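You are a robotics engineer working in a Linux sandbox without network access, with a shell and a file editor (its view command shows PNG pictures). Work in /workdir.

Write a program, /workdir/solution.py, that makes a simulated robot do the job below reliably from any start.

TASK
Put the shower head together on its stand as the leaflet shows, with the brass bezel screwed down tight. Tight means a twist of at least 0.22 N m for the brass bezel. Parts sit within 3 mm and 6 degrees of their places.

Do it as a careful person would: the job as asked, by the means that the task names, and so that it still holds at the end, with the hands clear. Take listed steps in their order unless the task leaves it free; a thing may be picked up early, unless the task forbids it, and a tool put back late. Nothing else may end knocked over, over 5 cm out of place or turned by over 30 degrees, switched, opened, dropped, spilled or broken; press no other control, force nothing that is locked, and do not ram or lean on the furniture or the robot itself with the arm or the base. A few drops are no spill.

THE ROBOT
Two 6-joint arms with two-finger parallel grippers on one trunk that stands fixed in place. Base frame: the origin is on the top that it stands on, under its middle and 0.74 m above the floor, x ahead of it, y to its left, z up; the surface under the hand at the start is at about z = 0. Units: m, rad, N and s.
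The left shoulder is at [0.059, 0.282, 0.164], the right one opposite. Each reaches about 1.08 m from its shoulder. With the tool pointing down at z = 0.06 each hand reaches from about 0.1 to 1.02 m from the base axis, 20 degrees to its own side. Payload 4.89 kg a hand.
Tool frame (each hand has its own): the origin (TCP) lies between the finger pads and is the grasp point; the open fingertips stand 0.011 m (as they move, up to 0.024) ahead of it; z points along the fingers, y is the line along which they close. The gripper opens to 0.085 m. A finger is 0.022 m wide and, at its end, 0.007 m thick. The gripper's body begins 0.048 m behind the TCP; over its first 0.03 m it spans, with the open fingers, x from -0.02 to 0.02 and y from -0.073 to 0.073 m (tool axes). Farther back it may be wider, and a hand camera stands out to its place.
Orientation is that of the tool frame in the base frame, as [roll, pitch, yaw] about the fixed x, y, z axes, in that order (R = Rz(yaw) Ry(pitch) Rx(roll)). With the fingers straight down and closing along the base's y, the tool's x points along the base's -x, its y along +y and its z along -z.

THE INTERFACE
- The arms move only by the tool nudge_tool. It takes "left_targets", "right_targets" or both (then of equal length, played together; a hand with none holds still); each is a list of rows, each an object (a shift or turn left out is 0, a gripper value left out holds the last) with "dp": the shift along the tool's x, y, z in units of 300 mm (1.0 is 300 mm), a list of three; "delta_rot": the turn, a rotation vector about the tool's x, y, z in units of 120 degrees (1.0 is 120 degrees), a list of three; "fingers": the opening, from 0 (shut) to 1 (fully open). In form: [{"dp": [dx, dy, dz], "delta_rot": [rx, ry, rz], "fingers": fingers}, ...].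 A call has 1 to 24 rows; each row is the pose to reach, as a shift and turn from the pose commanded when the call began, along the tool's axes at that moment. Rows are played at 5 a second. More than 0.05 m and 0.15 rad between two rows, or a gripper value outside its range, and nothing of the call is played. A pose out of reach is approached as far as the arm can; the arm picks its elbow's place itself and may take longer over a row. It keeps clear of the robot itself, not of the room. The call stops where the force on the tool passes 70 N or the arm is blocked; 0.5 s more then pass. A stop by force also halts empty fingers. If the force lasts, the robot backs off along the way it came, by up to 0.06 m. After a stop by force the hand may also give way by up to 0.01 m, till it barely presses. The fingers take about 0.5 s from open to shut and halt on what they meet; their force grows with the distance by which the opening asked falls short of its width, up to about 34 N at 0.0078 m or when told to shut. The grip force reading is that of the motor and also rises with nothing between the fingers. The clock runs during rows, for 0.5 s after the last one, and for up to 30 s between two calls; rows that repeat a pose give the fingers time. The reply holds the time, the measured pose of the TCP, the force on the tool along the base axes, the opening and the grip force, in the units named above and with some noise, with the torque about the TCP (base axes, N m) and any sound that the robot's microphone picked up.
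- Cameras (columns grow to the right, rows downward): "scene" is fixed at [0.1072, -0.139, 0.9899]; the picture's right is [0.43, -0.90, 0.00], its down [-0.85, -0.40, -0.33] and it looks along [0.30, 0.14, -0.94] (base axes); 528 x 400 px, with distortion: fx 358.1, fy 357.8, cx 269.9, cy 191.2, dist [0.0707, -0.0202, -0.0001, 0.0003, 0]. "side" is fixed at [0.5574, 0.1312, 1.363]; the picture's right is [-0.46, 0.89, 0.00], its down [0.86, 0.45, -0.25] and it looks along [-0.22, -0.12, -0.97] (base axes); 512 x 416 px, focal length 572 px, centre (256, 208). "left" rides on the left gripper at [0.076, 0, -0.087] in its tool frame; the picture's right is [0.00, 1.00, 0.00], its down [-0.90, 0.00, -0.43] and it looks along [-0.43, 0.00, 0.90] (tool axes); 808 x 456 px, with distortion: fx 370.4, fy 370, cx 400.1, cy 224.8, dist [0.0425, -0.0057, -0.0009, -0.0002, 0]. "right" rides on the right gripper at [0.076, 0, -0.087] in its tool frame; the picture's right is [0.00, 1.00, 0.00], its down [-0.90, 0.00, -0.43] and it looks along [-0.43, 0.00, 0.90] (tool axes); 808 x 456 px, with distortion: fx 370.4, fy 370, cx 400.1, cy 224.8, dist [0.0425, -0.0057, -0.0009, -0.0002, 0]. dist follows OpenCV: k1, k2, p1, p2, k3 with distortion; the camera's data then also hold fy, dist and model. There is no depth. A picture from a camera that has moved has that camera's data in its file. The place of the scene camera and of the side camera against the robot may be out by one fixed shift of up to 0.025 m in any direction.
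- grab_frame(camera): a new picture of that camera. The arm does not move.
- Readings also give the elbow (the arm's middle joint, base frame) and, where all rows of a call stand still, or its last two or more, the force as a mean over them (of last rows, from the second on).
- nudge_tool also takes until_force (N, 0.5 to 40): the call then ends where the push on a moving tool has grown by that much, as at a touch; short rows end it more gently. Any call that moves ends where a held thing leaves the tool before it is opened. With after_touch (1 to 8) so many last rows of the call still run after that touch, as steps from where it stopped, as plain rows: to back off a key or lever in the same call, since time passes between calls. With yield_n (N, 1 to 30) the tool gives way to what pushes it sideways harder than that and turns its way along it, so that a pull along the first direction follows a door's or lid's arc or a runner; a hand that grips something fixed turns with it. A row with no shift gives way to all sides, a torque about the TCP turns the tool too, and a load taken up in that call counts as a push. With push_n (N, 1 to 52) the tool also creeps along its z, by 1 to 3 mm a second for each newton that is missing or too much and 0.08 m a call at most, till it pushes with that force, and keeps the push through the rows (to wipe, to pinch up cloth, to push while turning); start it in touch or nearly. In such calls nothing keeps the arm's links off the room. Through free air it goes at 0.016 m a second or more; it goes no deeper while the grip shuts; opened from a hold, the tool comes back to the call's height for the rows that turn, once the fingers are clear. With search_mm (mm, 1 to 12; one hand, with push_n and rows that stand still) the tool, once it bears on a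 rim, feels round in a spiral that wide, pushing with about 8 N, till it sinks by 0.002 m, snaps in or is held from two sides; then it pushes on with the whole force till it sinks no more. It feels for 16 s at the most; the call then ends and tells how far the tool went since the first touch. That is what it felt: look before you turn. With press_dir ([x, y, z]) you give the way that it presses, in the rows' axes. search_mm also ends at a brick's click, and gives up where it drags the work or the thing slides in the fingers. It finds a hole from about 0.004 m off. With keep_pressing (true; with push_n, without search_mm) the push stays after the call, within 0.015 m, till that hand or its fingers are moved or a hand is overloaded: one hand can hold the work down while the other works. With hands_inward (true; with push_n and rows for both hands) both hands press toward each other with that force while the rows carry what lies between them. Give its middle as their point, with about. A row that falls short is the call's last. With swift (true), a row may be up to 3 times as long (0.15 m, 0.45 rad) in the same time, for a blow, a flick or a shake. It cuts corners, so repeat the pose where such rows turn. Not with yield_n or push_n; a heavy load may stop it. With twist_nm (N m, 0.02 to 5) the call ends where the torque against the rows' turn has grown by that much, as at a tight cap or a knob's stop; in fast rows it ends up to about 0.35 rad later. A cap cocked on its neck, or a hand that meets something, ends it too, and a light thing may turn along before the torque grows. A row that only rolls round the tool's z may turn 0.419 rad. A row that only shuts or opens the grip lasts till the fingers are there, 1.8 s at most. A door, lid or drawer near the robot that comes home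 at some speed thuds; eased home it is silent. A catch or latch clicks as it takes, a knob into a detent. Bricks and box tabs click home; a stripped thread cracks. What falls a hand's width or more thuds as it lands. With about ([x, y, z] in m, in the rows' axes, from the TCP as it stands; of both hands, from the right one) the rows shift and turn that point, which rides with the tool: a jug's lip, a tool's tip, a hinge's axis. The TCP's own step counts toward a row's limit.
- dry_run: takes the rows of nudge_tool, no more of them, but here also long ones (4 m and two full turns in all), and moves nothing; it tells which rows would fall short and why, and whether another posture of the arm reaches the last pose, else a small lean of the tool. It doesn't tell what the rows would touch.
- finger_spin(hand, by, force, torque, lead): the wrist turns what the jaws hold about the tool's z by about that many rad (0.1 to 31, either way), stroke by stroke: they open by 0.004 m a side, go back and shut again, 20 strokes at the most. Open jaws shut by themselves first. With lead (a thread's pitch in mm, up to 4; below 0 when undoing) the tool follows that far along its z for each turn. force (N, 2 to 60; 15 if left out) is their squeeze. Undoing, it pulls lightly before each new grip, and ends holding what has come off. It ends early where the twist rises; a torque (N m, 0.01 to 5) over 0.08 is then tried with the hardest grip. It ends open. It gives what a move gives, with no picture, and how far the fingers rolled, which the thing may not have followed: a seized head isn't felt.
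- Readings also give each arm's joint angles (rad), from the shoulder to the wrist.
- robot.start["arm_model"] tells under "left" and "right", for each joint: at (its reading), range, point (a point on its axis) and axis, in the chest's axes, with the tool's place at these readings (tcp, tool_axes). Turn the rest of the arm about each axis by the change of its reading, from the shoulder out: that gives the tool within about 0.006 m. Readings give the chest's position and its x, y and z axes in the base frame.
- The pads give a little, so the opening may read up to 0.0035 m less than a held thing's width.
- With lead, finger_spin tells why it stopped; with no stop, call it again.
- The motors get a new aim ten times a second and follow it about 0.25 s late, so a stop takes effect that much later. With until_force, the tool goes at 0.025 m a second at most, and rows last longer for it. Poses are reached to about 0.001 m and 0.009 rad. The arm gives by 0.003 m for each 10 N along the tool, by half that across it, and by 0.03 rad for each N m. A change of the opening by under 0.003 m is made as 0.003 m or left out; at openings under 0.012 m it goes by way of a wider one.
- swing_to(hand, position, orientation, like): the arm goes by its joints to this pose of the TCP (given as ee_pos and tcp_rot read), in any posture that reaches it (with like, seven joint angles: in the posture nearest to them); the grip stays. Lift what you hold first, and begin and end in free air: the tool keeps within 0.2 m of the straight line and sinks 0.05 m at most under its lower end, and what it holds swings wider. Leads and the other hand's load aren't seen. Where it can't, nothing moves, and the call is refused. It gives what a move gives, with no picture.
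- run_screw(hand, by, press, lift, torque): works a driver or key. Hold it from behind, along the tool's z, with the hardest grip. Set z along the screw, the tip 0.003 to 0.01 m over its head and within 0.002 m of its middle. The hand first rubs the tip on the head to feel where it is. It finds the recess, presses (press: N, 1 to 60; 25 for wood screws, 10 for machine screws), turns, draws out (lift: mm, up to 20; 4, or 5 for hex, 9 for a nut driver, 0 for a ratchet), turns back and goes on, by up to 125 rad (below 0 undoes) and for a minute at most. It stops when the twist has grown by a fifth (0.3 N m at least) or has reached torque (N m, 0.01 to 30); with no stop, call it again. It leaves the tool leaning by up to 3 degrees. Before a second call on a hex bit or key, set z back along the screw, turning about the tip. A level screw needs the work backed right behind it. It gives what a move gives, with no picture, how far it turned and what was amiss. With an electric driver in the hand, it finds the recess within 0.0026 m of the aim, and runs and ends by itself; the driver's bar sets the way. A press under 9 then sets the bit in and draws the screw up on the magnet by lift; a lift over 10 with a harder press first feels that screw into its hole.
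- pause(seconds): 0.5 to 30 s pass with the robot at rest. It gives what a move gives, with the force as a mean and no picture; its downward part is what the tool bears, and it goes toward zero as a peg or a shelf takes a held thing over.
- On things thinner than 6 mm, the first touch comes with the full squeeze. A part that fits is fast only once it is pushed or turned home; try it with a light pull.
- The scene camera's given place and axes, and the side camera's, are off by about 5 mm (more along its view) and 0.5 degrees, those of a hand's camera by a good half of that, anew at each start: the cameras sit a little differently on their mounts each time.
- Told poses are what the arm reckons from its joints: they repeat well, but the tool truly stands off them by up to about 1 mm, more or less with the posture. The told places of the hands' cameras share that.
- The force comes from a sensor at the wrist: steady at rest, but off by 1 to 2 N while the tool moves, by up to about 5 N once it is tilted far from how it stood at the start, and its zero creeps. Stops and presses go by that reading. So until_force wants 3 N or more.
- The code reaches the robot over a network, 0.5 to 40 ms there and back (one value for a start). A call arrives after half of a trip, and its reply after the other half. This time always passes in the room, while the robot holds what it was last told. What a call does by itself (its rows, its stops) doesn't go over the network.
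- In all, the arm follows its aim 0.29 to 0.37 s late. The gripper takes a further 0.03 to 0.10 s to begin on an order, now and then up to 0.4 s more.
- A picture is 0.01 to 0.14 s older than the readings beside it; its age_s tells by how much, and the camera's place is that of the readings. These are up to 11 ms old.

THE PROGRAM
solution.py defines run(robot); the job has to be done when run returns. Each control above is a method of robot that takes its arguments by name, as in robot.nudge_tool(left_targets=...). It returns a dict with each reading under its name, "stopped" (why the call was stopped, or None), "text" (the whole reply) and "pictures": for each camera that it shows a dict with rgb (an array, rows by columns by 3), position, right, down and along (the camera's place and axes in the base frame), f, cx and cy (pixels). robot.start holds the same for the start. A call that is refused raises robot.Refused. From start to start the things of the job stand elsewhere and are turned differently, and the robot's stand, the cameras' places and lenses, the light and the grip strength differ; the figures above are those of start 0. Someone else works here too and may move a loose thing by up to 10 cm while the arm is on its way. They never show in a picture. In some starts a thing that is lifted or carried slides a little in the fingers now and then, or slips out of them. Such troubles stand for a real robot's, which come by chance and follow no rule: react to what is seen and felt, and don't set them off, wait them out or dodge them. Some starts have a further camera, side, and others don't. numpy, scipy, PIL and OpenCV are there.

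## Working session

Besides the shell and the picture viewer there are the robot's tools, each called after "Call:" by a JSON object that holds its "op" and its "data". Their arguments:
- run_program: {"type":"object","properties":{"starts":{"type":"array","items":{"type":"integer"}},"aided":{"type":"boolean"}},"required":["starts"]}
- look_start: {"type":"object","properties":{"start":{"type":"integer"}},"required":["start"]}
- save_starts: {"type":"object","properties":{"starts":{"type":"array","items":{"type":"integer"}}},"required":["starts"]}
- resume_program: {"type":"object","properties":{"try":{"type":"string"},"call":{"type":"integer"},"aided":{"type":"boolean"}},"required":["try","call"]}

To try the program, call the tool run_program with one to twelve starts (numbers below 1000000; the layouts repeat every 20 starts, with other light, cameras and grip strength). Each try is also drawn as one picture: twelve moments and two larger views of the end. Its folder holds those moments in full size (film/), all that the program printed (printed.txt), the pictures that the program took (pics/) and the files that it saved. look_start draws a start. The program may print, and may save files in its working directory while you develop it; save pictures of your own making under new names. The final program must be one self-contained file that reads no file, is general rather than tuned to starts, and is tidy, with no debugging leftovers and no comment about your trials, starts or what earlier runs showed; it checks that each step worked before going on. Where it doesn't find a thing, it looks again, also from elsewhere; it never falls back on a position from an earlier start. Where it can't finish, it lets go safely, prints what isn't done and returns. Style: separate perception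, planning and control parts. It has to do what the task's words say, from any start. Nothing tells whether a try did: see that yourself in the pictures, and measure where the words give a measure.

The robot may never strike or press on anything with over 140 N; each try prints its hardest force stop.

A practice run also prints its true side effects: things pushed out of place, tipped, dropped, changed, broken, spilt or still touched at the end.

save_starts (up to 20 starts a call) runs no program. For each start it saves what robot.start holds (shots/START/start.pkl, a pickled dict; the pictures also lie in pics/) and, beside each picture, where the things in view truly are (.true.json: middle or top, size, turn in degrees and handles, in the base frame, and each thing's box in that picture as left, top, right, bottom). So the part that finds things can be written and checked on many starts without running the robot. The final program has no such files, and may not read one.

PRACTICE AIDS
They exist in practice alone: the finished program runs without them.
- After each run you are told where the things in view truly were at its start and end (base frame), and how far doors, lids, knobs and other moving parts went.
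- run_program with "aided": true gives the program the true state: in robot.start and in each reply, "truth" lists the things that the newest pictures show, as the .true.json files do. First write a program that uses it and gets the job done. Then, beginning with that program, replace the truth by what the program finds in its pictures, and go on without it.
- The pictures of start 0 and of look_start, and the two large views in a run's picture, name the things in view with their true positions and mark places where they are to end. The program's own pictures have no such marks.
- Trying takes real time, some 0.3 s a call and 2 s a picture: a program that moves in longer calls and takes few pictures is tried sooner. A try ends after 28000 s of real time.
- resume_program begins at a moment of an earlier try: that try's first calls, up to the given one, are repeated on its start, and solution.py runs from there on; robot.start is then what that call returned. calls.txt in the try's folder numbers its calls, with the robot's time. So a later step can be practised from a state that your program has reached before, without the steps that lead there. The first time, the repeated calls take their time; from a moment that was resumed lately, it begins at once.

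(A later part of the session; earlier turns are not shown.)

```bash
cd /workdir; for s in 243 249; do echo == $s; grep -n "roll<screw\|grip<screw\|shift<screw" runs/060_start$s/printed.txt | tail -22 | cut -c1-220; done
```

```text
== 243
262:    308.3 r roll<screw_down<fit n=13 {'push_n': 4, 'twist_nm': 0.3} p=[285.4  15.1 132.8] yaw=-118 F=[-1.1 -0.8  2.4] Tz=0.05 w=59.6 
269:    320.0 r roll<screw_down<fit n=13 {'push_n': 4, 'twist_nm': 0.3} p=[284.9  14.4 131. ] yaw=-119 F=[-4.5 -4.6  3.1] Tz=0.06 w=58.4 
278:    332.2 r roll<screw_down<fit n=9 {'push_n': 4, 'twist_nm': 0.3} p=[285.2  15.1 130.8] yaw=-26 F=[-1.  -1.2  2.3] Tz=0.06 w=59.2 
279:    333.6 r roll<screw_down<fit n=4  p=[285.1  15.1 130.7] yaw=-33 F=[-0.8 -1.7  3.6] Tz=0.04 w=59.2 
280:    335.1 r roll<screw_down<fit n=4  p=[285.2  15.  130.6] yaw=-40 F=[-0.4 -0.6  2.9] Tz=0.04 w=59.2 
281:    336.4 r roll<screw_down<fit n=4  p=[285.2  15.  130.5] yaw=-47 F=[-0.8 -1.7  4.8] Tz=0.04 w=59.2 
282:    337.9 r roll<screw_down<fit n=4  p=[285.2  15.1 130.4] yaw=-54 F=[-0.4 -0.7  3.9] Tz=0.06 w=59.2 
283:    339.2 r roll<screw_down<fit n=4  p=[285.2  15.1 130.4] yaw=-61 F=[-0.1  0.5  1.8] Tz=0.06 w=59.2 
284:    340.7 r roll<screw_down<fit n=4  p=[285.2  15.1 130.3] yaw=-67 F=[ 0.1 -0.1  2.3] Tz=0.25 w=59.2 
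285:    341.7 r roll<screw_down<fit n=2  p=[285.3  14.9 130. ] yaw=-71 F=[ 0.  -0.7  2.4] Tz=0.31 w=59.6 
286:    342.7 r roll<screw_down<fit n=2  p=[285.2  15.  129.9] yaw=-73 F=[ 0.3 -0.1 -0.1] Tz=0.28 w=59.6 
287:    343.7 r roll<screw_down<fit n=2  p=[285.2  15.  129.9] yaw=-76 F=[ 0.1 -0.2  0. ] Tz=0.21 w=59.6 
288:    344.7 r roll<screw_down<fit n=2  p=[285.2  15.1 129.9] yaw=-80 F=[ 0.3 -0.2 -0.1] Tz=0.09 w=59.2 
289:    346.1 r roll<screw_down<fit n=4  p=[285.2  14.4 130.2] yaw=-87 F=[ 0.7 -3.3  0.3] Tz=0.05 w=58.4 
290:    348.1 r roll<screw_down<fit n=4  p=[285.1  14.6 129.8] yaw=-93 F=[ 0.  -0.5  0.4] Tz=0.36 w=59.2 
291:    349.1 r roll<screw_down<fit n=2  p=[285.1  14.7 129.7] yaw=-96 F=[ 0.3 -0.3 -0.6] Tz=0.31 w=59.6 
292:    350.1 r roll<screw_down<fit n=2  p=[285.1  14.8 129.7] yaw=-99 F=[ 0.1 -0.2 -0.3] Tz=0.25 w=59.6 
293:    351.1 r roll<screw_down<fit n=2  p=[285.1  14.8 129.7] yaw=-102 F=[ 0.  -0.1  0. ] Tz=0.19 w=59.2 
294:    352.1 r roll<screw_down<fit n=2  p=[285.2  14.9 129.7] yaw=-106 F=[ 0.2 -0.4 -0.1] Tz=0.09 w=58.8 
295:    354.1 r roll<screw_down<fit n=4  p=[285.4  15.2 129.7] yaw=-112 F=[ 0.3 -0.3 -0.3] Tz=0.44 w=58.8 
296:    355.1 r grip<screw_down<fit n=1  p=[285.4  15.2 129.7] yaw=-113 F=[-0.3  0.  -0.7] Tz=0.02 w=69.6 
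297:    356.5 r feel<shift<screw_down n=4  p=[285.3  14.6 164.9] yaw=-113 F=[-0.2 -0.3 -1. ] Tz=0.01 w=69.6 
== 249
260:    323.4 r roll<screw_down<fit n=13 {'push_n': 4, 'twist_nm': 0.3} p=[334.8 -85.5 135.1] yaw=-128 F=[-0.8 -3.3  3.8] Tz=0.06 w=58.4 
265:    334.0 r roll<screw_down<fit n=13 {'push_n': 4, 'twist_nm': 0.3} p=[335.2 -84.7 133.4] yaw=-128 F=[-1.3 -4.3  3.8] Tz=0.03 w=58.4 
274:    348.4 r roll<screw_down<fit n=13 {'push_n': 4, 'twist_nm': 0.3} p=[335.  -84.9 131.4] yaw=-128 F=[-1.1 -4.2  4.3] Tz=0.04 w=58.4 
283:    361.2 r roll<screw_down<fit n=7 {'push_n': 4, 'twist_nm': 0.3} p=[334.7 -85.2 130.7] yaw=4 F=[-4.7 -1.2  3.8] Tz=0.05 w=58.4 
284:    362.7 r roll<screw_down<fit n=4  p=[334.7 -85.1 130.6] yaw=-3 F=[-4.7 -2.   3.2] Tz=0.05 w=58.4 
285:    364.2 r roll<screw_down<fit n=4  p=[334.8 -85.  130.5] yaw=-11 F=[-4.6 -3.7  3.4] Tz=0.05 w=58.4 
286:    365.7 r roll<screw_down<fit n=4  p=[334.8 -85.  130.5] yaw=-18 F=[-4.9 -3.5  4.6] Tz=0.04 w=58.4 
287:    367.2 r roll<screw_down<fit n=4  p=[334.9 -84.9 130.4] yaw=-24 F=[-4.3 -2.4  0.4] Tz=0.04 w=58.4 
288:    368.7 r roll<screw_down<fit n=4  p=[334.9 -84.9 130.4] yaw=-31 F=[-3.3 -2.8  1.3] Tz=0.05 w=58.4 
289:    370.8 r roll<screw_down<fit n=4  p=[334.9 -85.6 130.1] yaw=-38 F=[-3.7 -7.4  2. ] Tz=0.49 w=58.9 
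290:    371.9 r roll<screw_down<fit n=2  p=[334.9 -85.7 130. ] yaw=-41 F=[-2.9 -5.9  1.2] Tz=0.42 w=59.1 
291:    373.4 r grip<screw_down<fit n=1  p=[334.9 -85.7 129.9] yaw=-40 F=[-0.4  0.6 -0.1] Tz=-0.01 w=68.8 
292:    374.9 r feel<shift<screw_down n=4  p=[335.2 -84.4 165.3] yaw=-42 F=[-1.1 -0.2 -0.3] Tz=-0.01 w=68.8 
```

Call:
{"op": "run_program", "data": {"starts": [132,133,134,135,136,137,138,139,140,141,142,143], "aided": true}}

```text
start 132: the program ran to its end; ended at 286 s after 206 calls; force stops 0; side effects: sh bezel is still touched; picture: runs/062_start132/film.png
truly, at the start (base frame, m): filter screen middle [0.189, 0.088, 0.019], turned 78.0 degrees; swirl insert middle [0.379, 0.022, 0.018], turned 63.0 degrees; nozzle plate middle [0.38, -0.119, 0.018], turned 29.0 degrees; sealing ring middle [0.215, -0.29, 0.021], turned -90.0 degrees; brass bezel middle [0.225, -0.21, 0.018], turned -74.0 degrees; shower head leaflet middle [0.554, -0.05, 0.133], turned -85.0 degrees
truly, at the end (base frame, m): filter screen middle [0.189, 0.088, 0.019], turned 78.0 degrees; swirl insert middle [0.379, 0.022, 0.018], turned 63.0 degrees; nozzle plate middle [0.235, -0.085, 0.118], turned 30.0 degrees; sealing ring middle [0.242, -0.088, 0.092], turned -90.0 degrees; brass bezel middle [0.235, -0.086, 0.113], turned -79.0 degrees; shower head shell middle [0.235, -0.086, 0.062], turned -90.0 degrees; shower head board middle [0.27, -0.085, 0.011], turned -90.0 degrees; shower head leaflet middle [0.554, -0.05, 0.133], turned -85.0 degrees

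start 133: the program ran to its end; ended at 949 s after 708 calls; force stops 0; side effects: none; picture: runs/062_start133/film.png
truly, at the start (base frame, m): filter screen middle [0.158, 0.046, 0.019], turned -179.0 degrees; swirl insert middle [0.402, -0.205, 0.018], turned -76.0 degrees; nozzle plate middle [0.356, -0.081, 0.018], turned 27.0 degrees; sealing ring middle [0.215, -0.29, 0.021], turned -90.0 degrees; brass bezel middle [0.31, -0.298, 0.018], turned -19.0 degrees; shower head leaflet middle [0.557, -0.188, 0.133], turned -85.0 degrees; shower head board middle [0.27, -0.085, 0.011], turned -90.0 degrees; shower head shell middle [0.235, -0.085, 0.062], turned -90.0 degrees
truly, at the end (base frame, m): filter screen middle [0.159, 0.046, 0.019], turned -179.0 degrees; swirl insert middle [0.403, -0.205, 0.018], turned -76.0 degrees; nozzle plate middle [0.236, -0.086, 0.118], turned 26.0 degrees; sealing ring middle [0.235, -0.086, 0.104], turned -90.0 degrees; brass bezel middle [0.235, -0.086, 0.113], turned -24.0 degrees; shower head shell middle [0.235, -0.086, 0.062], turned -91.0 degrees; shower head board middle [0.271, -0.085, 0.011], turned -90.0 degrees; shower head leaflet middle [0.557, -0.188, 0.133], turned -85.0 degrees

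start 134: the program ran to its end; ended at 981 s after 778 calls; force stops 0; side effects: none; picture: runs/062_start134/film.png
truly, at the start (base frame, m): filter screen middle [0.294, 0.207, 0.019], turned -3.0 degrees; swirl insert middle [0.481, 0.095, 0.018], turned 138.0 degrees; nozzle plate middle [0.473, 0.284, 0.018], turned -63.0 degrees; sealing ring middle [0.315, -0.14, 0.021], turned -90.0 degrees; brass bezel middle [0.404, -0.138, 0.018], turned 132.0 degrees; shower head leaflet middle [0.672, 0.152, 0.133], turned -91.0 degrees; shower head board middle [0.37, 0.065, 0.011], turned -90.0 degrees; shower head shell middle [0.335, 0.065, 0.062], turned -90.0 degrees
truly, at the end (base frame, m): filter screen middle [0.295, 0.208, 0.019], turned -3.0 degrees; swirl insert middle [0.482, 0.096, 0.018], turned 138.0 degrees; nozzle plate middle [0.335, 0.066, 0.118], turned -63.0 degrees; sealing ring middle [0.335, 0.066, 0.104], turned -97.0 degrees; brass bezel middle [0.335, 0.066, 0.113], turned 124.0 degrees; shower head shell middle [0.335, 0.066, 0.062], turned -90.0 degrees; shower head board middle [0.371, 0.066, 0.011], turned -90.0 degrees; shower head leaflet middle [0.672, 0.152, 0.133], turned -91.0 degrees

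start 135: the program ran to its end; ended at 429 s after 317 calls; force stops 1, the hardest at 898 N; side effects: none; picture: runs/062_start135/film.png
truly, at the start (base frame, m): filter screen middle [0.263, 0.18, 0.019], turned -141.0 degrees; swirl insert middle [0.445, 0.189, 0.018], turned 3.0 degrees; nozzle plate middle [0.407, -0.019, 0.018], turned 156.0 degrees; sealing ring middle [0.265, -0.14, 0.021], turned -90.0 degrees; brass bezel middle [0.426, -0.139, 0.018], turned 79.0 degrees; shower head leaflet middle [0.603, 0.037, 0.133], turned -86.0 degrees
truly, at the end (base frame, m): filter screen middle [0.262, 0.183, 0.019], turned -138.0 degrees; swirl insert middle [0.443, 0.19, 0.018], turned 4.0 degrees; nozzle plate middle [0.286, 0.059, 0.119], turned -156.0 degrees; sealing ring middle [0.286, 0.06, 0.104], turned -30.0 degrees; brass bezel middle [0.287, 0.06, 0.113], turned 142.0 degrees; shower head shell middle [0.287, 0.06, 0.062], turned -46.0 degrees; shower head board middle [0.319, 0.065, 0.011], turned -90.0 degrees; shower head leaflet middle [0.603, 0.037, 0.133], turned -86.0 degrees

start 136: the program ran to its end; ended at 1008 s after 726 calls; force stops 0; side effects: none; picture: runs/062_start136/film.png
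truly, at the start (base frame, m): filter screen middle [0.395, 0.246, 0.019], turned -73.0 degrees; swirl insert middle [0.446, 0.099, 0.018], turned -73.0 degrees; nozzle plate middle [0.338, 0.135, 0.018], turned -11.0 degrees; sealing ring middle [0.315, -0.19, 0.021], turned -90.0 degrees; brass bezel middle [0.492, -0.028, 0.018], turned -48.0 degrees; shower head leaflet middle [0.674, 0.079, 0.133], turned -91.0 degrees; shower head shell middle [0.335, 0.015, 0.062], turned -90.0 degrees; shower head board middle [0.37, 0.015, 0.011], turned -90.0 degrees
truly, at the end (base frame, m): filter screen middle [0.396, 0.246, 0.019], turned -73.0 degrees; swirl insert middle [0.446, 0.099, 0.018], turned -73.0 degrees; nozzle plate middle [0.335, 0.014, 0.118], turned -13.0 degrees; sealing ring middle [0.335, 0.015, 0.104], turned -90.0 degrees; brass bezel middle [0.335, 0.014, 0.113], turned -52.0 degrees; shower head shell middle [0.335, 0.014, 0.062], turned -90.0 degrees; shower head board middle [0.37, 0.015, 0.011], turned -90.0 degrees; shower head leaflet middle [0.674, 0.079, 0.133], turned -91.0 degrees

start 137: the program ran to its end; ended at 218 s after 159 calls; force stops 1, the hardest at 3183 N; side effects: none; picture: runs/062_start137/film.png
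truly, at the start (base frame, m): filter screen middle [0.233, 0.171, 0.019], turned 115.0 degrees; swirl insert middle [0.361, 0.111, 0.018], turned 131.0 degrees; nozzle plate middle [0.485, 0.072, 0.018], turned 178.0 degrees; sealing ring middle [0.315, -0.24, 0.021], turned -90.0 degrees; brass bezel middle [0.495, -0.069, 0.018], turned 176.0 degrees; shower head leaflet middle [0.656, -0.072, 0.133], turned -94.0 degrees
truly, at the end (base frame, m): filter screen middle [0.234, 0.169, 0.019], turned 115.0 degrees; swirl insert middle [0.361, 0.108, 0.018], turned 131.0 degrees; nozzle plate middle [0.208, -0.011, 0.135], turned 52.0 degrees; sealing ring middle [0.201, 0.005, 0.133], turned 124.0 degrees; brass bezel middle [0.208, -0.011, 0.13], turned 35.0 degrees; shower head shell middle [0.209, -0.012, 0.073], turned 142.0 degrees; shower head board middle [0.37, -0.037, 0.011], turned -90.0 degrees; shower head leaflet middle [0.656, -0.072, 0.133], turned -94.0 degrees

start 138: the program ran to its end; ended at 289 s after 206 calls; force stops 0; side effects: sh bezel is still touched; picture: runs/062_start138/film.png
truly, at the start (base frame, m): filter screen middle [0.306, 0.357, 0.015], turned -168.0 degrees; swirl insert middle [0.506, -0.098, 0.018], turned 59.0 degrees; nozzle plate middle [0.474, 0.164, 0.018], turned 69.0 degrees; sealing ring middle [0.315, -0.14, 0.021], turned -90.0 degrees; brass bezel middle [0.493, 0.006, 0.018], turned 74.0 degrees; shower head leaflet middle [0.669, 0.087, 0.133], turned -88.0 degrees; shower head board middle [0.37, 0.065, 0.011], turned -90.0 degrees; shower head shell middle [0.335, 0.065, 0.062], turned -90.0 degrees
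truly, at the end (base frame, m): filter screen middle [0.306, 0.358, 0.015], turned -168.0 degrees; swirl insert middle [0.506, -0.098, 0.018], turned 59.0 degrees; nozzle plate middle [0.335, 0.065, 0.119], turned 68.0 degrees; sealing ring middle [0.337, 0.064, 0.08], turned -75.0 degrees; brass bezel middle [0.335, 0.065, 0.113], turned 87.0 degrees; shower head shell middle [0.335, 0.065, 0.062], turned -90.0 degrees; shower head board middle [0.37, 0.065, 0.011], turned -90.0 degrees; shower head leaflet middle [0.669, 0.087, 0.133], turned -88.0 degrees

start 139: the program ran to its end; ended at 1024 s after 794 calls; force stops 0; side effects: none; picture: runs/062_start139/film.png
truly, at the start (base frame, m): filter screen middle [0.281, 0.192, 0.019], turned -38.0 degrees; swirl insert middle [0.315, 0.103, 0.018], turned -142.0 degrees; nozzle plate middle [0.407, -0.034, 0.018], turned -105.0 degrees; sealing ring middle [0.265, -0.24, 0.021], turned -90.0 degrees; brass bezel middle [0.392, -0.179, 0.018], turned -164.0 degrees; shower head leaflet middle [0.609, -0.125, 0.133], turned -89.0 degrees; shower head board middle [0.32, -0.035, 0.011], turned -90.0 degrees; shower head shell middle [0.285, -0.035, 0.062], turned -90.0 degrees
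truly, at the end (base frame, m): filter screen middle [0.283, 0.193, 0.019], turned -38.0 degrees; swirl insert middle [0.317, 0.104, 0.018], turned -142.0 degrees; nozzle plate middle [0.286, -0.036, 0.118], turned -109.0 degrees; sealing ring middle [0.286, -0.035, 0.104], turned -89.0 degrees; brass bezel middle [0.285, -0.036, 0.113], turned 165.0 degrees; shower head shell middle [0.285, -0.036, 0.062], turned -89.0 degrees; shower head board middle [0.321, -0.034, 0.011], turned -90.0 degrees; shower head leaflet middle [0.609, -0.125, 0.133], turned -89.0 degrees

start 140: the program ran to its end; ended at 898 s after 696 calls; force stops 0; side effects: none; picture: runs/062_start140/film.png
truly, at the start (base frame, m): filter screen middle [0.386, 0.235, 0.019], turned 125.0 degrees; swirl insert middle [0.469, 0.013, 0.018], turned -111.0 degrees; nozzle plate middle [0.386, 0.151, 0.018], turned 136.0 degrees; sealing ring middle [0.315, -0.24, 0.021], turned -90.0 degrees; brass bezel middle [0.459, -0.13, 0.018], turned -89.0 degrees; shower head leaflet middle [0.657, -0.076, 0.133], turned -95.0 degrees; shower head shell middle [0.335, -0.035, 0.062], turned -90.0 degrees; shower head board middle [0.37, -0.035, 0.011], turned -90.0 degrees
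truly, at the end (base frame, m): filter screen middle [0.388, 0.235, 0.019], turned 125.0 degrees; swirl insert middle [0.471, 0.013, 0.018], turned -111.0 degrees; nozzle plate middle [0.336, -0.036, 0.118], turned 131.0 degrees; sealing ring middle [0.336, -0.035, 0.104], turned -94.0 degrees; brass bezel middle [0.336, -0.036, 0.113], turned -91.0 degrees; shower head shell middle [0.336, -0.036, 0.062], turned -89.0 degrees; shower head board middle [0.371, -0.035, 0.011], turned -90.0 degrees; shower head leaflet middle [0.657, -0.076, 0.133], turned -95.0 degrees

start 141: the program ran to its end; ended at 950 s after 710 calls; force stops 0; side effects: none; picture: runs/062_start141/film.png
truly, at the start (base frame, m): filter screen middle [0.222, 0.153, 0.019], turned 153.0 degrees; swirl insert middle [0.474, -0.098, 0.018], turned 103.0 degrees; nozzle plate middle [0.499, 0.096, 0.018], turned -142.0 degrees; sealing ring middle [0.315, -0.19, 0.021], turned -90.0 degrees; brass bezel middle [0.483, -0.192, 0.018], turned 136.0 degrees; shower head leaflet middle [0.668, 0.014, 0.133], turned -92.0 degrees
truly, at the end (base frame, m): filter screen middle [0.223, 0.155, 0.019], turned 153.0 degrees; swirl insert middle [0.475, -0.097, 0.018], turned 103.0 degrees; nozzle plate middle [0.336, 0.016, 0.118], turned -143.0 degrees; sealing ring middle [0.335, 0.016, 0.104], turned -91.0 degrees; brass bezel middle [0.335, 0.016, 0.113], turned 131.0 degrees; shower head shell middle [0.335, 0.016, 0.062], turned -90.0 degrees; shower head board middle [0.371, 0.016, 0.011], turned -90.0 degrees; shower head leaflet middle [0.668, 0.014, 0.133], turned -92.0 degrees

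start 142: the program ran to its end; ended at 934 s after 737 calls; force stops 0; side effects: none; picture: runs/062_start142/film.png
truly, at the start (base frame, m): filter screen middle [0.273, 0.098, 0.019], turned -88.0 degrees; swirl insert middle [0.376, -0.158, 0.018], turned 45.0 degrees; nozzle plate middle [0.493, -0.002, 0.018], turned 51.0 degrees; sealing ring middle [0.315, -0.24, 0.021], turned -90.0 degrees; brass bezel middle [0.44, -0.25, 0.018], turned -90.0 degrees; shower head leaflet middle [0.657, -0.055, 0.133], turned -87.0 degrees; shower head shell middle [0.335, -0.035, 0.062], turned -90.0 degrees; shower head board middle [0.37, -0.035, 0.011], turned -90.0 degrees
truly, at the end (base frame, m): filter screen middle [0.274, 0.098, 0.019], turned -88.0 degrees; swirl insert middle [0.377, -0.158, 0.018], turned 45.0 degrees; nozzle plate middle [0.335, -0.035, 0.118], turned 49.0 degrees; sealing ring middle [0.335, -0.036, 0.104], turned -95.0 degrees; brass bezel middle [0.335, -0.036, 0.113], turned -97.0 degrees; shower head shell middle [0.335, -0.036, 0.062], turned -92.0 degrees; shower head board middle [0.371, -0.035, 0.011], turned -90.0 degrees; shower head leaflet middle [0.657, -0.055, 0.133], turned -87.0 degrees

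start 143: the program ran to its end; ended at 935 s after 687 calls; force stops 0; side effects: none; picture: runs/062_start143/film.png
truly, at the start (base frame, m): filter screen middle [0.177, 0.182, 0.019], turned 45.0 degrees; swirl insert middle [0.436, -0.001, 0.018], turned 161.0 degrees; nozzle plate middle [0.395, 0.173, 0.018], turned -61.0 degrees; sealing ring middle [0.265, -0.19, 0.021], turned -90.0 degrees; brass bezel middle [0.372, -0.132, 0.018], turned 155.0 degrees; shower head leaflet middle [0.621, -0.026, 0.133], turned -89.0 degrees
truly, at the end (base frame, m): filter screen middle [0.178, 0.182, 0.019], turned 45.0 degrees; swirl insert middle [0.437, -0.001, 0.018], turned 161.0 degrees; nozzle plate middle [0.286, 0.016, 0.118], turned -60.0 degrees; sealing ring middle [0.286, 0.014, 0.104], turned -91.0 degrees; brass bezel middle [0.286, 0.015, 0.113], turned 150.0 degrees; shower head shell middle [0.286, 0.015, 0.062], turned -90.0 degrees; shower head board middle [0.321, 0.015, 0.011], turned -90.0 degrees; shower head leaflet middle [0.621, -0.026, 0.133], turned -89.0 degrees
```

```bash
cd /workdir; for s in 132 135 137 138; do echo == $s; grep -v '^$' runs/062_start$s/printed.txt | cut -c1-260 | tail -16; done
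```

```text
== 132
EVT ring {'name': 'sealing ring', 'centre': [0.236, -0.084, 0.104], 'size': [0.059, 0.059, 0.004], 'yaw': -88.0, 'tilt': 0, 'foot_top_z': [0.102, 0.106]}
The bezel took a twist of 0.55 N m.
EVT begin {'name': 'sealing ring', 'centre': [0.236, -0.085, 0.104], 'size': [0.059, 0.059, 0.004], 'yaw': -88.0, 'tilt': 0, 'foot_top_z': [0.102, 0.106]} -79.0 real 438
CYC 0 quick end +0 w58.3T-0.03 w58.3T0.03 w58.3T-0.06 w58.3T0.06 w58.3T0.52 w59.6T0.40 [0.236, -0.085, 0.104] -88.0 real 525
CYC 1 gentle end +3 w58.3T-0.03 w58.3T0.06 w58.3T0.18 w58.3T0.28 [0.236, -0.085, 0.104] -88.0 real 604
EVT EVENT quick [0.242, -0.088, 0.092] 15 [0.235, -0.086, 0.113] []
quick-free h84.0 b118.0 w58.3 T-0.04 F[ 1.8 -0.2 -0.4] dt1.5
quick-free h-96.3 b-62.0 w58.3 T0.02 F[-0.8 -0.4  1.8] dt2.5
quick h-100.2 b-66.0 w58.3 T0.01 F[-1.4 -0.7  2.8] dt0.8
quick h-104.2 b-70.0 w58.3 T-0.01 F[ 0.1 -0.3  2.8] dt0.9
quick h-108.1 b-74.0 w58.3 T0.20 F[-0.1 -0.3  3. ] dt0.9
quick h-116.3 b-79.0 w59.2 T0.53 F[ 0.5 -0.7  1.5] dt0.9
== 135
CYC 1 steps end +1 w59.2T-0.05 w59.2T0.23 w59.2T0.44 w59.5T0.42 [0.285, 0.065, 0.104] -92.0 real 552
CYC 2 quick end +0 w59.2T0.04 w59.2T0.03 w58.8T-0.04 w58.8T0.21 w59.5T0.41 [0.285, 0.065, 0.104] -92.0 real 630
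CYC 3 gentle end +2 w58.4T0.05 w58.4T0.03 w58.4T0.20 w58.4T0.19 w58.4T0.30 [0.285, 0.065, 0.104] -92.0 real 722
CYC 4 quick end +0 w58.4T0.01 w58.4T0.06 w58.4T0.21 w59.2T0.56 [0.285, 0.065, 0.104] -92.0 real 790
CYC 5 steps end +1 w58.8T-0.03 w58.8T0.11 w58.8T0.47 w59.2T0.52 [0.285, 0.065, 0.104] -92.0 real 865
CYC 6 hard end -4 w58.4T0.02 w58.4T0.02 w58.4T-0.01 w58.4T0.44 w58.8T1.19 [0.285, 0.065, 0.104] -92.0 real 941
CYC 7 hard end -1 w59.5T0.04 w59.5T0.03 w59.5T0.11 w59.5T0.28 w59.2T0.50 [0.285, 0.065, 0.104] -92.0 real 1011
CYC 8 steps end +1 w59.2T0.01 w59.2T0.30 w59.2T0.49 w59.5T0.45 [0.285, 0.065, 0.104] -92.0 real 1082
CYC 9 gentle end +3 w59.5T0.01 w59.5T0.01 w59.5T-0.04 w59.5T0.13 w59.5T0.18 w59.5T0.15 w59.5T0.22 w59.5T0.33 [0.285, 0.065, 0.104] -92.0 real 1165
EVT EVENT hard [0.286, 0.06, 0.104] 0 [0.287, 0.06, 0.113] ['stops so far: 1, the hardest at 898 N']
hard-free h96.8 b-88.0 w59.2 T-0.03 F[ 1.7  0.9 -0.8] dt1.7
hard-free h-83.8 b91.0 w59.2 T-0.03 F[ 0.   0.9 -0.2] dt2.5
hard h-87.8 b87.0 w59.2 T0.04 F[-2.7 -0.9  4.8] dt0.9
hard h-91.8 b83.0 w59.2 T0.00 F[ 0.5 -0.8  3.7] dt0.8
hard h-95.6 b79.0 w59.2 T0.02 F[0.4 1.  0.4] dt0.9
hard h-98.6 b142.0 w49.7 T-0.01 F[-0.8 -0.7 -1. ] dt1.3
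== 137
EVT ring {'name': 'sealing ring', 'centre': [0.335, -0.035, 0.104], 'size': [0.059, 0.059, 0.004], 'yaw': -85.0, 'tilt': 0, 'foot_top_z': [0.102, 0.106]}
EVT EVENT first [0.205, 0.008, 0.135] 27 [0.213, -0.007, 0.131] ['stops so far: 1, the hardest at 3183 N']
first h-9.5 b-168.0 w59.5 T-0.03 F[1.4 1.  3.6] dt1.4
first h-16.3 b-175.0 w59.5 T0.00 F[2.1 1.9 3.5] dt1.5
first h-23.5 b177.0 w59.5 T0.03 F[2.9 1.8 2. ] dt1.4
first h-30.3 b171.0 w59.5 T0.17 F[2.7 2.6 3.1] dt1.4
first h-33.0 b168.0 w59.5 T0.29 F[2.7 3.  1.8] dt1.0
first h-32.4 b38.0 w59.5 T-0.14 F[-2.4  1.3  1.1] dt1.1
== 138
EVT ring {'name': 'sealing ring', 'centre': [0.335, 0.064, 0.104], 'size': [0.059, 0.059, 0.004], 'yaw': -89.0, 'tilt': 0, 'foot_top_z': [0.102, 0.106]}
The bezel took a twist of 0.53 N m.
EVT begin {'name': 'sealing ring', 'centre': [0.336, 0.064, 0.104], 'size': [0.059, 0.059, 0.004], 'yaw': -89.0, 'tilt': 0, 'foot_top_z': [0.102, 0.106]} 71.0 real 435
CYC 0 gentle end +2 w58.9T0.04 w58.9T0.03 w58.9T0.18 w58.9T0.14 w58.9T0.22 w58.9T0.38 [0.336, 0.064, 0.104] -89.0 real 524
CYC 1 gentle end +3 w58.5T0.00 w58.5T0.04 w58.5T0.05 w58.5T0.18 w58.5T0.17 w58.5T0.28 [0.336, 0.064, 0.104] -89.0 real 619
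EVT EVENT undo [0.337, 0.064, 0.08] 60 [0.335, 0.065, 0.113] []
gentle h-94.8 b74.0 w58.5 T0.28 F[-0.5  2.7  2. ] dt0.8
gentle-open h-95.3 b74.0 w69.0 T-0.01 F[-0.2  0.  -1.1] dt1.1
undo h-104.9 b74.0 w69.0 T0.00 F[ 0.1  0.3 -0.7] dt1.1
undo h-104.4 b74.0 w69.0 T-0.01 F[-0.3 -0.1 -0.8] dt0.8
undo h-104.4 b74.0 w59.7 T0.28 F[-3.7 -2.2  2.4] dt1.8
undo h-81.9 b87.0 w58.5 T-0.02 F[-4.3  1.3  0.6] dt1.4
```

```bash
cd /workdir; for s in 133 134 136 139 140 141 142 143; do echo == $s; grep -v '^$' runs/062_start$s/printed.txt | cut -c1-200 | head -8;  grep -c CYC runs/062_start$s/printed.txt; grep -c stuck runs/062_start$s/printed.txt; done; cat runs/062*/printed.txt | grep CYC | awk '{print $3}' | sort | uniq -c
```

```text
== 133
EVT ring {'name': 'sealing ring', 'centre': [0.235, -0.086, 0.104], 'size': [0.059, 0.059, 0.004], 'yaw': -89.0, 'tilt': 0, 'foot_top_z': [0.102, 0.106]}
The bezel took a twist of 0.42 N m.
EVT begin {'name': 'sealing ring', 'centre': [0.235, -0.086, 0.104], 'size': [0.059, 0.059, 0.004], 'yaw': -89.0, 'tilt': 0, 'foot_top_z': [0.102, 0.106]} -23.0 real 482
CYC 0 hard end +2 w59.3T0.02 w59.3T0.03 w59.3T0.16 w58.3T0.34 [0.235, -0.086, 0.104] -89.0 real 561
CYC 1 quick end +2 w59.3T0.04 w59.3T0.03 w59.3T0.09 w59.3T0.15 w58.3T0.25 [0.235, -0.086, 0.104] -89.0 real 643
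CYC 2 gentle end +2 w59.3T0.03 w59.3T-0.03 w59.3T0.13 w59.3T0.19 w59.3T0.18 w59.3T0.24 w59.7T0.35 [0.235, -0.086, 0.104] -89.0 real 740
CYC 3 hard end -1 w59.7T-0.03 w59.7T-0.05 w59.7T0.14 w59.7T0.57 [0.235, -0.086, 0.104] -89.0 real 807
CYC 4 steps end -1 w59.7T0.03 w59.7T0.12 w58.7T0.08 w58.3T0.36 w58.7T0.49 [0.235, -0.086, 0.104] -89.0 real 900
30
0
== 134
EVT ring {'name': 'sealing ring', 'centre': [0.335, 0.065, 0.104], 'size': [0.059, 0.059, 0.004], 'yaw': -97.0, 'tilt': 0, 'foot_top_z': [0.102, 0.106]}
The bezel took a twist of 0.47 N m.
EVT begin {'name': 'sealing ring', 'centre': [0.335, 0.066, 0.104], 'size': [0.059, 0.059, 0.004], 'yaw': -97.0, 'tilt': 0, 'foot_top_z': [0.102, 0.106]} 123.0 real 484
CYC 0 steps end +0 w59.6T0.05 w59.6T0.31 w59.6T0.30 w59.6T0.36 w59.2T0.18 w58.8T0.13 w58.8T0.64 [0.335, 0.066, 0.104] -97.0 real 578
CYC 1 quick end +1 w58.4T0.05 w58.4T0.11 w58.4T0.29 w59.2T0.25 [0.335, 0.066, 0.104] -97.0 real 649
CYC 2 hard end -3 w58.8T0.03 w58.8T0.04 w58.8T0.04 w58.8T0.09 w58.8T0.26 w59.2T1.07 [0.335, 0.066, 0.104] -97.0 real 730
CYC 3 steps end +1 w58.8T0.06 w58.8T0.22 w58.8T0.36 w58.8T0.58 [0.335, 0.066, 0.104] -97.0 real 805
CYC 4 quick end +2 w59.2T-0.04 w59.2T0.03 w59.2T0.05 w59.2T0.27 w58.4T0.41 [0.335, 0.066, 0.104] -97.0 real 872
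35
0
== 136
EVT ring {'name': 'sealing ring', 'centre': [0.335, 0.016, 0.104], 'size': [0.059, 0.059, 0.004], 'yaw': -90.0, 'tilt': 0, 'foot_top_z': [0.102, 0.106]}
The bezel took a twist of 0.57 N m.
EVT begin {'name': 'sealing ring', 'centre': [0.335, 0.016, 0.104], 'size': [0.059, 0.059, 0.004], 'yaw': -90.0, 'tilt': 0, 'foot_top_z': [0.102, 0.106]} -53.0 real 487
CYC 0 gentle end +3 w59.6T0.01 w59.6T0.04 w59.6T0.12 w59.6T0.17 w59.6T0.22 w59.6T0.23 w59.6T0.34 [0.335, 0.016, 0.104] -90.0 real 577
CYC 1 gentle end +3 w59.6T0.04 w59.6T0.08 w59.6T0.06 w59.6T0.20 w59.6T0.25 w59.6T0.29 [0.335, 0.016, 0.104] -90.0 real 666
CYC 2 steps end +1 w58.9T0.06 w58.9T0.12 w58.9T0.48 w59.2T0.44 [0.335, 0.016, 0.104] -90.0 real 745
CYC 3 steps end +0 w59.6T0.05 w59.6T0.12 w59.6T0.32 w59.6T0.26 w59.2T0.13 w58.3T0.49 w58.9T0.52 [0.335, 0.016, 0.104] -90.0 real 841
CYC 4 hard end -3 w58.3T-0.01 w58.3T0.04 w58.3T0.03 w58.3T0.30 w59.2T1.00 [0.335, 0.016, 0.104] -90.0 real 923
32
0
== 139
brass bezel: the right hand did not get through: stopped in row 5 (right hand): the held thing left the tool; the commanded pose is now the measured one
brass bezel: the right hand did not get through: stopped in row 1 (right hand): the held thing left the tool; the commanded pose is now the measured one
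EVT ring {'name': 'sealing ring', 'centre': [0.286, -0.034, 0.104], 'size': [0.059, 0.059, 0.004], 'yaw': -90.0, 'tilt': 0, 'foot_top_z': [0.102, 0.106]}
The bezel took a twist of 0.59 N m.
EVT begin {'name': 'sealing ring', 'centre': [0.286, -0.035, 0.104], 'size': [0.059, 0.059, 0.004], 'yaw': -90.0, 'tilt': 0, 'foot_top_z': [0.102, 0.106]} 164.0 real 588
CYC 0 hard end -4 w59.3T0.04 w59.3T0.03 w59.3T0.00 w59.3T-0.03 w59.3T0.05 w59.3T0.41 w59.7T0.83 [0.286, -0.035, 0.104] -90.0 real 680
CYC 1 hard end -3 w59.3T-0.04 w59.3T0.04 w59.3T-0.01 w59.3T0.12 w59.3T0.87 [0.286, -0.035, 0.104] -90.0 real 758
CYC 2 gentle end +3 w59.3T0.05 w59.3T0.01 w58.9T0.13 w58.9T0.17 w58.5T0.14 w58.5T0.20 w58.5T0.15 w58.5T0.29 [0.286, -0.035, 0.104] -90.0 real 849
34
0
== 140
EVT ring {'name': 'sealing ring', 'centre': [0.335, -0.034, 0.104], 'size': [0.059, 0.059, 0.004], 'yaw': -95.0, 'tilt': 0, 'foot_top_z': [0.102, 0.106]}
The bezel took a twist of 0.64 N m.
EVT begin {'name': 'sealing ring', 'centre': [0.335, -0.035, 0.104], 'size': [0.059, 0.059, 0.004], 'yaw': -95.0, 'tilt': 0, 'foot_top_z': [0.102, 0.106]} -91.0 real 401
CYC 0 quick end +0 w58.8T0.07 w58.8T0.04 w58.8T0.10 w58.5T0.20 w58.8T0.61 [0.335, -0.034, 0.104] -94.0 real 473
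CYC 1 hard end +0 w59.5T0.05 w59.5T-0.03 w59.5T0.09 w59.5T0.25 w59.5T0.49 [0.335, -0.035, 0.104] -94.0 real 551
CYC 2 quick end +3 w59.5T0.06 w59.5T0.06 w59.5T0.07 w59.5T0.21 w58.8T0.15 [0.335, -0.035, 0.104] -94.0 real 628
CYC 3 quick end +2 w59.2T0.07 w59.2T0.09 w59.2T0.17 w58.5T0.53 [0.336, -0.035, 0.104] -94.0 real 707
CYC 4 hard end -2 w59.5T-0.01 w59.5T-0.01 w59.2T0.63 w59.5T0.66 [0.335, -0.035, 0.104] -94.0 real 780
34
0
== 141
EVT ring {'name': 'sealing ring', 'centre': [0.335, 0.015, 0.104], 'size': [0.059, 0.059, 0.004], 'yaw': -91.0, 'tilt': 0, 'foot_top_z': [0.102, 0.106]}
The bezel took a twist of 0.43 N m.
EVT begin {'name': 'sealing ring', 'centre': [0.335, 0.016, 0.104], 'size': [0.059, 0.059, 0.004], 'yaw': -91.0, 'tilt': 0, 'foot_top_z': [0.102, 0.106]} 131.0 real 516
CYC 0 steps end +0 w58.9T0.01 w58.3T0.15 w58.3T0.30 w58.3T0.47 w58.9T0.52 [0.335, 0.016, 0.104] -91.0 real 602
CYC 1 quick end +3 w59.2T0.06 w59.2T0.03 w59.2T-0.01 w59.2T0.12 w58.9T0.13 [0.335, 0.016, 0.104] -91.0 real 680
CYC 2 steps end -1 w59.6T-0.02 w59.6T0.18 w59.2T0.22 w59.2T0.13 w58.3T0.43 w58.3T0.64 [0.335, 0.016, 0.104] -91.0 real 770
CYC 3 hard end -2 w58.9T0.04 w58.9T0.03 w58.9T0.04 w58.9T0.16 w58.9T0.83 [0.335, 0.016, 0.104] -91.0 real 843
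CYC 4 gentle end +2 w59.6T0.02 w59.6T0.03 w59.6T-0.02 w59.6T0.13 w59.6T0.15 w59.6T0.10 w59.6T0.35 [0.335, 0.016, 0.104] -91.0 real 934
31
0
== 142
brass bezel: the right hand did not get through: stopped in row 6 (right hand): the force on the tool changed by as much as was asked; the commanded pose now lies on the row's line, as far along as th
EVT ring {'name': 'sealing ring', 'centre': [0.335, -0.036, 0.104], 'size': [0.059, 0.059, 0.004], 'yaw': -93.0, 'tilt': 0, 'foot_top_z': [0.102, 0.106]}
The bezel took a twist of 0.51 N m.
EVT begin {'name': 'sealing ring', 'centre': [0.335, -0.036, 0.104], 'size': [0.059, 0.059, 0.004], 'yaw': -93.0, 'tilt': 0, 'foot_top_z': [0.102, 0.106]} -94.0 real 434
CYC 0 hard end -1 w59.2T0.00 w59.2T0.04 w59.2T0.20 w59.2T0.53 [0.335, -0.036, 0.104] -93.0 real 508
CYC 1 gentle end +3 w58.4T0.02 w58.4T0.02 w58.4T0.15 w58.4T0.11 w58.4T0.31 [0.335, -0.036, 0.104] -93.0 real 596
CYC 2 gentle end +3 w59.2T0.03 w59.2T0.00 w59.2T0.07 w59.2T0.21 w59.6T0.29 [0.335, -0.036, 0.104] -93.0 real 678
CYC 3 hard end -1 w58.8T0.02 w58.8T0.04 w58.8T0.06 w58.4T0.15 w58.8T0.62 [0.335, -0.036, 0.104] -93.0 real 747
33
0
== 143
EVT ring {'name': 'sealing ring', 'centre': [0.285, 0.014, 0.104], 'size': [0.059, 0.059, 0.004], 'yaw': -91.0, 'tilt': 0, 'foot_top_z': [0.102, 0.106]}
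The bezel took a twist of 0.47 N m.
EVT begin {'name': 'sealing ring', 'centre': [0.285, 0.014, 0.104], 'size': [0.059, 0.059, 0.004], 'yaw': -91.0, 'tilt': 0, 'foot_top_z': [0.102, 0.106]} 150.0 real 425
CYC 0 hard end -3 w59.1T0.02 w59.1T0.02 w59.1T0.01 w59.1T0.06 w59.1T0.21 w59.7T0.80 [0.286, 0.014, 0.104] -91.0 real 511
CYC 1 hard end -4 w58.9T0.03 w58.9T0.02 w58.9T0.01 w58.9T0.04 w58.9T0.23 w58.9T1.09 [0.286, 0.014, 0.104] -91.0 real 607
CYC 2 gentle end +1 w59.7T0.00 w59.7T0.00 w59.7T0.11 w59.7T0.17 w59.7T0.20 w59.1T0.16 w59.1T0.07 w58.3T0.05 w58.3T0.40 [0.286, 0.014, 0.104] -91.0 real 721
CYC 3 hard end -5 w58.3T-0.03 w58.3T-0.05 w58.3T-0.02 w58.3T0.37 w58.9T1.09 [0.286, 0.014, 0.104] -91.0 real 802
CYC 4 steps end +1 w59.1T-0.06 w59.1T0.06 w59.7T0.40 w59.7T0.34 [0.286, 0.014, 0.104] -91.0 real 882
31
0
     64 gentle
     67 hard
     71 quick
     72 steps
```

```bash
cd /workdir; ls runs | sed 's/_start/ /' | awk '{a[$1]=a[$1]" "$2} END{for(k in a) print k, a[k]}' | sort | tail -20; cat dev/x12.py; grep -l "EVENT" runs/*/printed.txt; ls runs/062_start132; head -c 600 runs/062_start132/calls.txt
```

```text
043  160 161 162 163 164 165 166 167 168 169 170 171
044  172 173 174 175 176 177 178 179
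045  173
046  180 181 182 183 184 185 186 187 188 189 190 191
047  200 201 202 203 204 205 206 207 208 209 210 211
048  2
049  120 123 129 130
050  212 213 214 215 216 217 218 219 226 230
051  226
052  226
053  120 121 122 123 124 125 126 127 128 129 130 131
054  124
055  125
056  124
057  226
058  124
059  226
060  240 241 242 243 244 245 246 247 248 249 250 251
061  132 133 134 135 136 137 138 139 140 141 142 143
062  132 133 134 135 136 137 138 139 140 141 142 143

class Blown(Exception): pass
def run(robot):
    import time, traceback, sys
    np.set_printoptions(precision=2, suppress=True, linewidth=220)
    job = Job(robot); t0 = time.time()
    try:
        job.begin(); del job.left_to_do[:2]
        while job.left_to_do: job.fit(job.left_to_do[0]); job.left_to_do.pop(0)
    except Setback as s:
        print('EVT setup failed', s); return
    H = job.hand; rng = np.random.default_rng(int(abs(H.stand[0] * 1e8)) % 100000); state = {'ring': True}
    def T(k): return next((t for t in H.readings.get('truth') or [] if t['name'][:4] == k), None)
    H.readings.update(robot.grab_frame(camera=H.side)); home = np.array(T('bras')['centre'])
    def check(tag):
        ring, bez = T('seal'), T('bras')
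        if state['ring'] and ring and ring['centre'][2] < 0.09: state['ring'] = False; print('EVT RINGFELL', tag, 'w %.1f' % (H.opening * 1e3), flush=True)
        if 'stops so far' in H.readings['text'] or (bez and np.linalg.norm(bez['centre'] - home) > 0.008): print('EVT BLOWN', tag, 'w %.1f' % (H.opening * 1e3), [l for l in H.readings['text'].split('\n') if 'stops so far' in l]); raise Blown
    print('EVT begin', T('seal'), 'real %.0f' % (time.time() - t0))
    try:
        for i in range(40):
            if time.time() - t0 > 2400: break
            name, tip, squeeze = VARIANTS[rng.integers(len(VARIANTS))]
            def regrip(tag):
                pose = over(H.stand, tip + tip_ahead(0.059), rng.uniform(-1, 1)); H.move(pose); H.settle(pose); H.grip(0.059 - squeeze); check(name + ' ' + tag)
            H.grip(0.069); regrip('grip-tight'); y0 = T('bras')['yaw']
            for _ in range(3):
                H.roll(-np.radians(24), step=0.1); check(name + ' undo')
                if (T('bras')['yaw'] - y0) % 360 > 12: break
            H.grip(0.069); check(name + ' open-loose'); y1 = T('bras')['yaw']; regrip('grip-loose'); w = H.opening; c0 = H.readings['clock']
            for _ in range(3):
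                H.roll(0.6, step=0.025, twist_nm=0.25); check(name + ' S')
                if H.readings['stopped']: break
            y2 = T('bras')['yaw']; tw = []
            for _ in range(4):
                H.roll(np.radians(2.5)); check(name + ' T'); tw.append(H.twist)
                if H.twist > 0.35: break
            ts = []
            for _ in range(4):
                H.play([{}] * 3); check(name + ' linger'); ts.append(H.read('wrist_torque'))
            w2 = H.opening; H.grip(0.069); check(name + ' open')
            print('CYC', i, name, 'yaws', y0, y1, y2, T('bras')['yaw'], 'w %.1f %.1f' % (w * 1e3, w2 * 1e3), 'T', tw, 'linger', np.mean(ts, 0)[2].round(2), 'sd', np.std(ts, 0), 'ring', T('seal') and T('seal')['centre'], 'real %.0f' % (time.time() - t0), flush=True)
    except Blown: pass
    except Exception: traceback.print_exc(file=sys.stdout)
    print('\n' * 3000)
VARIANTS = [('base', 0.1115, 0.004), ('high', 0.116, 0.004), ('hard', 0.110, 0.008)]
runs/058_start124/printed.txt
runs/062_start132/printed.txt
runs/062_start135/printed.txt
runs/062_start137/printed.txt
runs/062_start138/printed.txt
calls.txt
film
film.png
pics
printed.txt
solution.py
1 1.1 s nudge_tool
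2 2.2 s nudge_tool
3 5.0 s nudge_tool
4 5.0 s grab_frame
5 6.8 s nudge_tool
6 6.9 s grab_frame
7 13.3 s nudge_tool
8 13.3 s grab_frame
9 16.2 s nudge_tool
10 16.3 s grab_frame
11 19.2 s nudge_tool
12 19.2 s grab_frame
13 23.5 s nudge_tool
14 26.3 s nudge_tool
15 26.4 s grab_frame
16 29.3 s nudge_tool
17 29.3 s grab_frame
18 32.0 s nudge_tool
19 32.0 s grab_frame
20 36.1 s nudge_tool
21 36.1 s grab_frame
22 36.2 s grab_frame
23 38.0 s dry_run
24 38.0 s dry_run
25 40.7 s nudge_tool
26 41.8 s nudge_tool
27 41.8 s grab_frame
28 43.2 s nudge_tool
29 44.1 s nudge_tool
30 45.9 s nu
```

```bash
cd /workdir; for f in $(ls -d runs/05[1-9]*); do echo == $f; grep -v '^$' $f/printed.txt | grep -A7 "EVENT\|EVT begin" | cut -c1-230 | grep -v "^CYC" | head -12; grep -c CYC $f/printed.txt; done 2>/dev/null | head -150; grep -h "EVT begin" runs/062_start135/printed.txt
```

```text
== runs/051_start226
0
== runs/052_start226
0
== runs/053_start120
EVT begin {'name': 'sealing ring', 'centre': [0.335, -0.035, 0.104], 'size': [0.059, 0.059, 0.004], 'yaw': -100.0, 'tilt': 0, 'foot_top_z': [0.102, 0.106]} real 487
17
== runs/053_start121
EVT begin {'name': 'sealing ring', 'centre': [0.334, 0.015, 0.104], 'size': [0.059, 0.059, 0.004], 'yaw': -98.0, 'tilt': 0, 'foot_top_z': [0.102, 0.106]} real 466
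17
== runs/053_start122
EVT begin {'name': 'sealing ring', 'centre': [0.335, -0.036, 0.104], 'size': [0.059, 0.059, 0.004], 'yaw': -96.0, 'tilt': 0, 'foot_top_z': [0.102, 0.106]} real 481
17
== runs/053_start123
EVT begin {'name': 'sealing ring', 'centre': [0.285, 0.014, 0.104], 'size': [0.059, 0.059, 0.004], 'yaw': -89.0, 'tilt': 0, 'foot_top_z': [0.102, 0.106]} real 505
17
== runs/053_start124
EVT begin {'name': 'sealing ring', 'centre': [0.339, -0.001, 0.1], 'size': [0.059, 0.059, 0.004], 'yaw': -87.0, 'tilt': 11, 'foot_top_z': [0.092, 0.107]} real 518
19
== runs/053_start125
EVT begin {'name': 'sealing ring', 'centre': [0.339, -0.032, 0.077], 'size': [0.059, 0.059, 0.004], 'yaw': -76.0, 'tilt': 47, 'foot_top_z': [0.051, 0.102]} real 495
EVT RINGFELL base grip-tight w 59.6
18
== runs/053_start126
EVT begin {'name': 'sealing ring', 'centre': [0.335, 0.015, 0.104], 'size': [0.059, 0.059, 0.004], 'yaw': -90.0, 'tilt': 0, 'foot_top_z': [0.102, 0.106]} real 564
16
== runs/053_start127
EVT begin {'name': 'sealing ring', 'centre': [0.335, 0.015, 0.104], 'size': [0.059, 0.059, 0.004], 'yaw': -94.0, 'tilt': 0, 'foot_top_z': [0.102, 0.106]} real 515
13
== runs/053_start128
EVT begin {'name': 'sealing ring', 'centre': [0.336, -0.036, 0.104], 'size': [0.059, 0.059, 0.004], 'yaw': -92.0, 'tilt': 0, 'foot_top_z': [0.102, 0.106]} real 790
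14
== runs/053_start129
EVT begin {'name': 'sealing ring', 'centre': [0.335, -0.085, 0.104], 'size': [0.059, 0.059, 0.004], 'yaw': -90.0, 'tilt': 0, 'foot_top_z': [0.102, 0.106]} real 491
16
== runs/053_start130
EVT begin {'name': 'sealing ring', 'centre': [0.285, 0.064, 0.104], 'size': [0.059, 0.059, 0.004], 'yaw': -91.0, 'tilt': 0, 'foot_top_z': [0.102, 0.106]} real 492
18
== runs/053_start131
EVT begin {'name': 'sealing ring', 'centre': [0.234, -0.085, 0.104], 'size': [0.059, 0.059, 0.004], 'yaw': -90.0, 'tilt': 0, 'foot_top_z': [0.102, 0.106]} real 571
17
== runs/054_start124
0
== runs/055_start125
0
== runs/056_start124
0
== runs/057_start226
0
== runs/058_start124
0 -0.07 122.0 58.2 | 1 0.04 122.0 58.2 | 2 -0.16 122.0 58.2 | 3 -0.22 122.0 58.2 | 4 -0.14 123.0 58.2 | 5 -0.02 122.0 58.2 | 6 -0.13 122.0 58.2 | 7 -0.2 121.0 58.2 | 8 -0.06 121.0 58.2 | 9 -0.21 122.0 58.2 | 10 -0.04 122.0 58.2 | 
g 345.7 yaw 156.8 z 135.2 [-0.4  0.2  0.4] Tz 0.04 w 69.1 [([0.373, 0.08, 0.11], 13, -11.0), ([0.38, 0.079, 0.115], 4, -154.0)] real 957
0
== runs/059_start226
0
EVT begin {'name': 'sealing ring', 'centre': [0.285, 0.066, 0.104], 'size': [0.059, 0.059, 0.004], 'yaw': -89.0, 'tilt': 0, 'foot_top_z': [0.102, 0.106]} 74.0 real 406
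```

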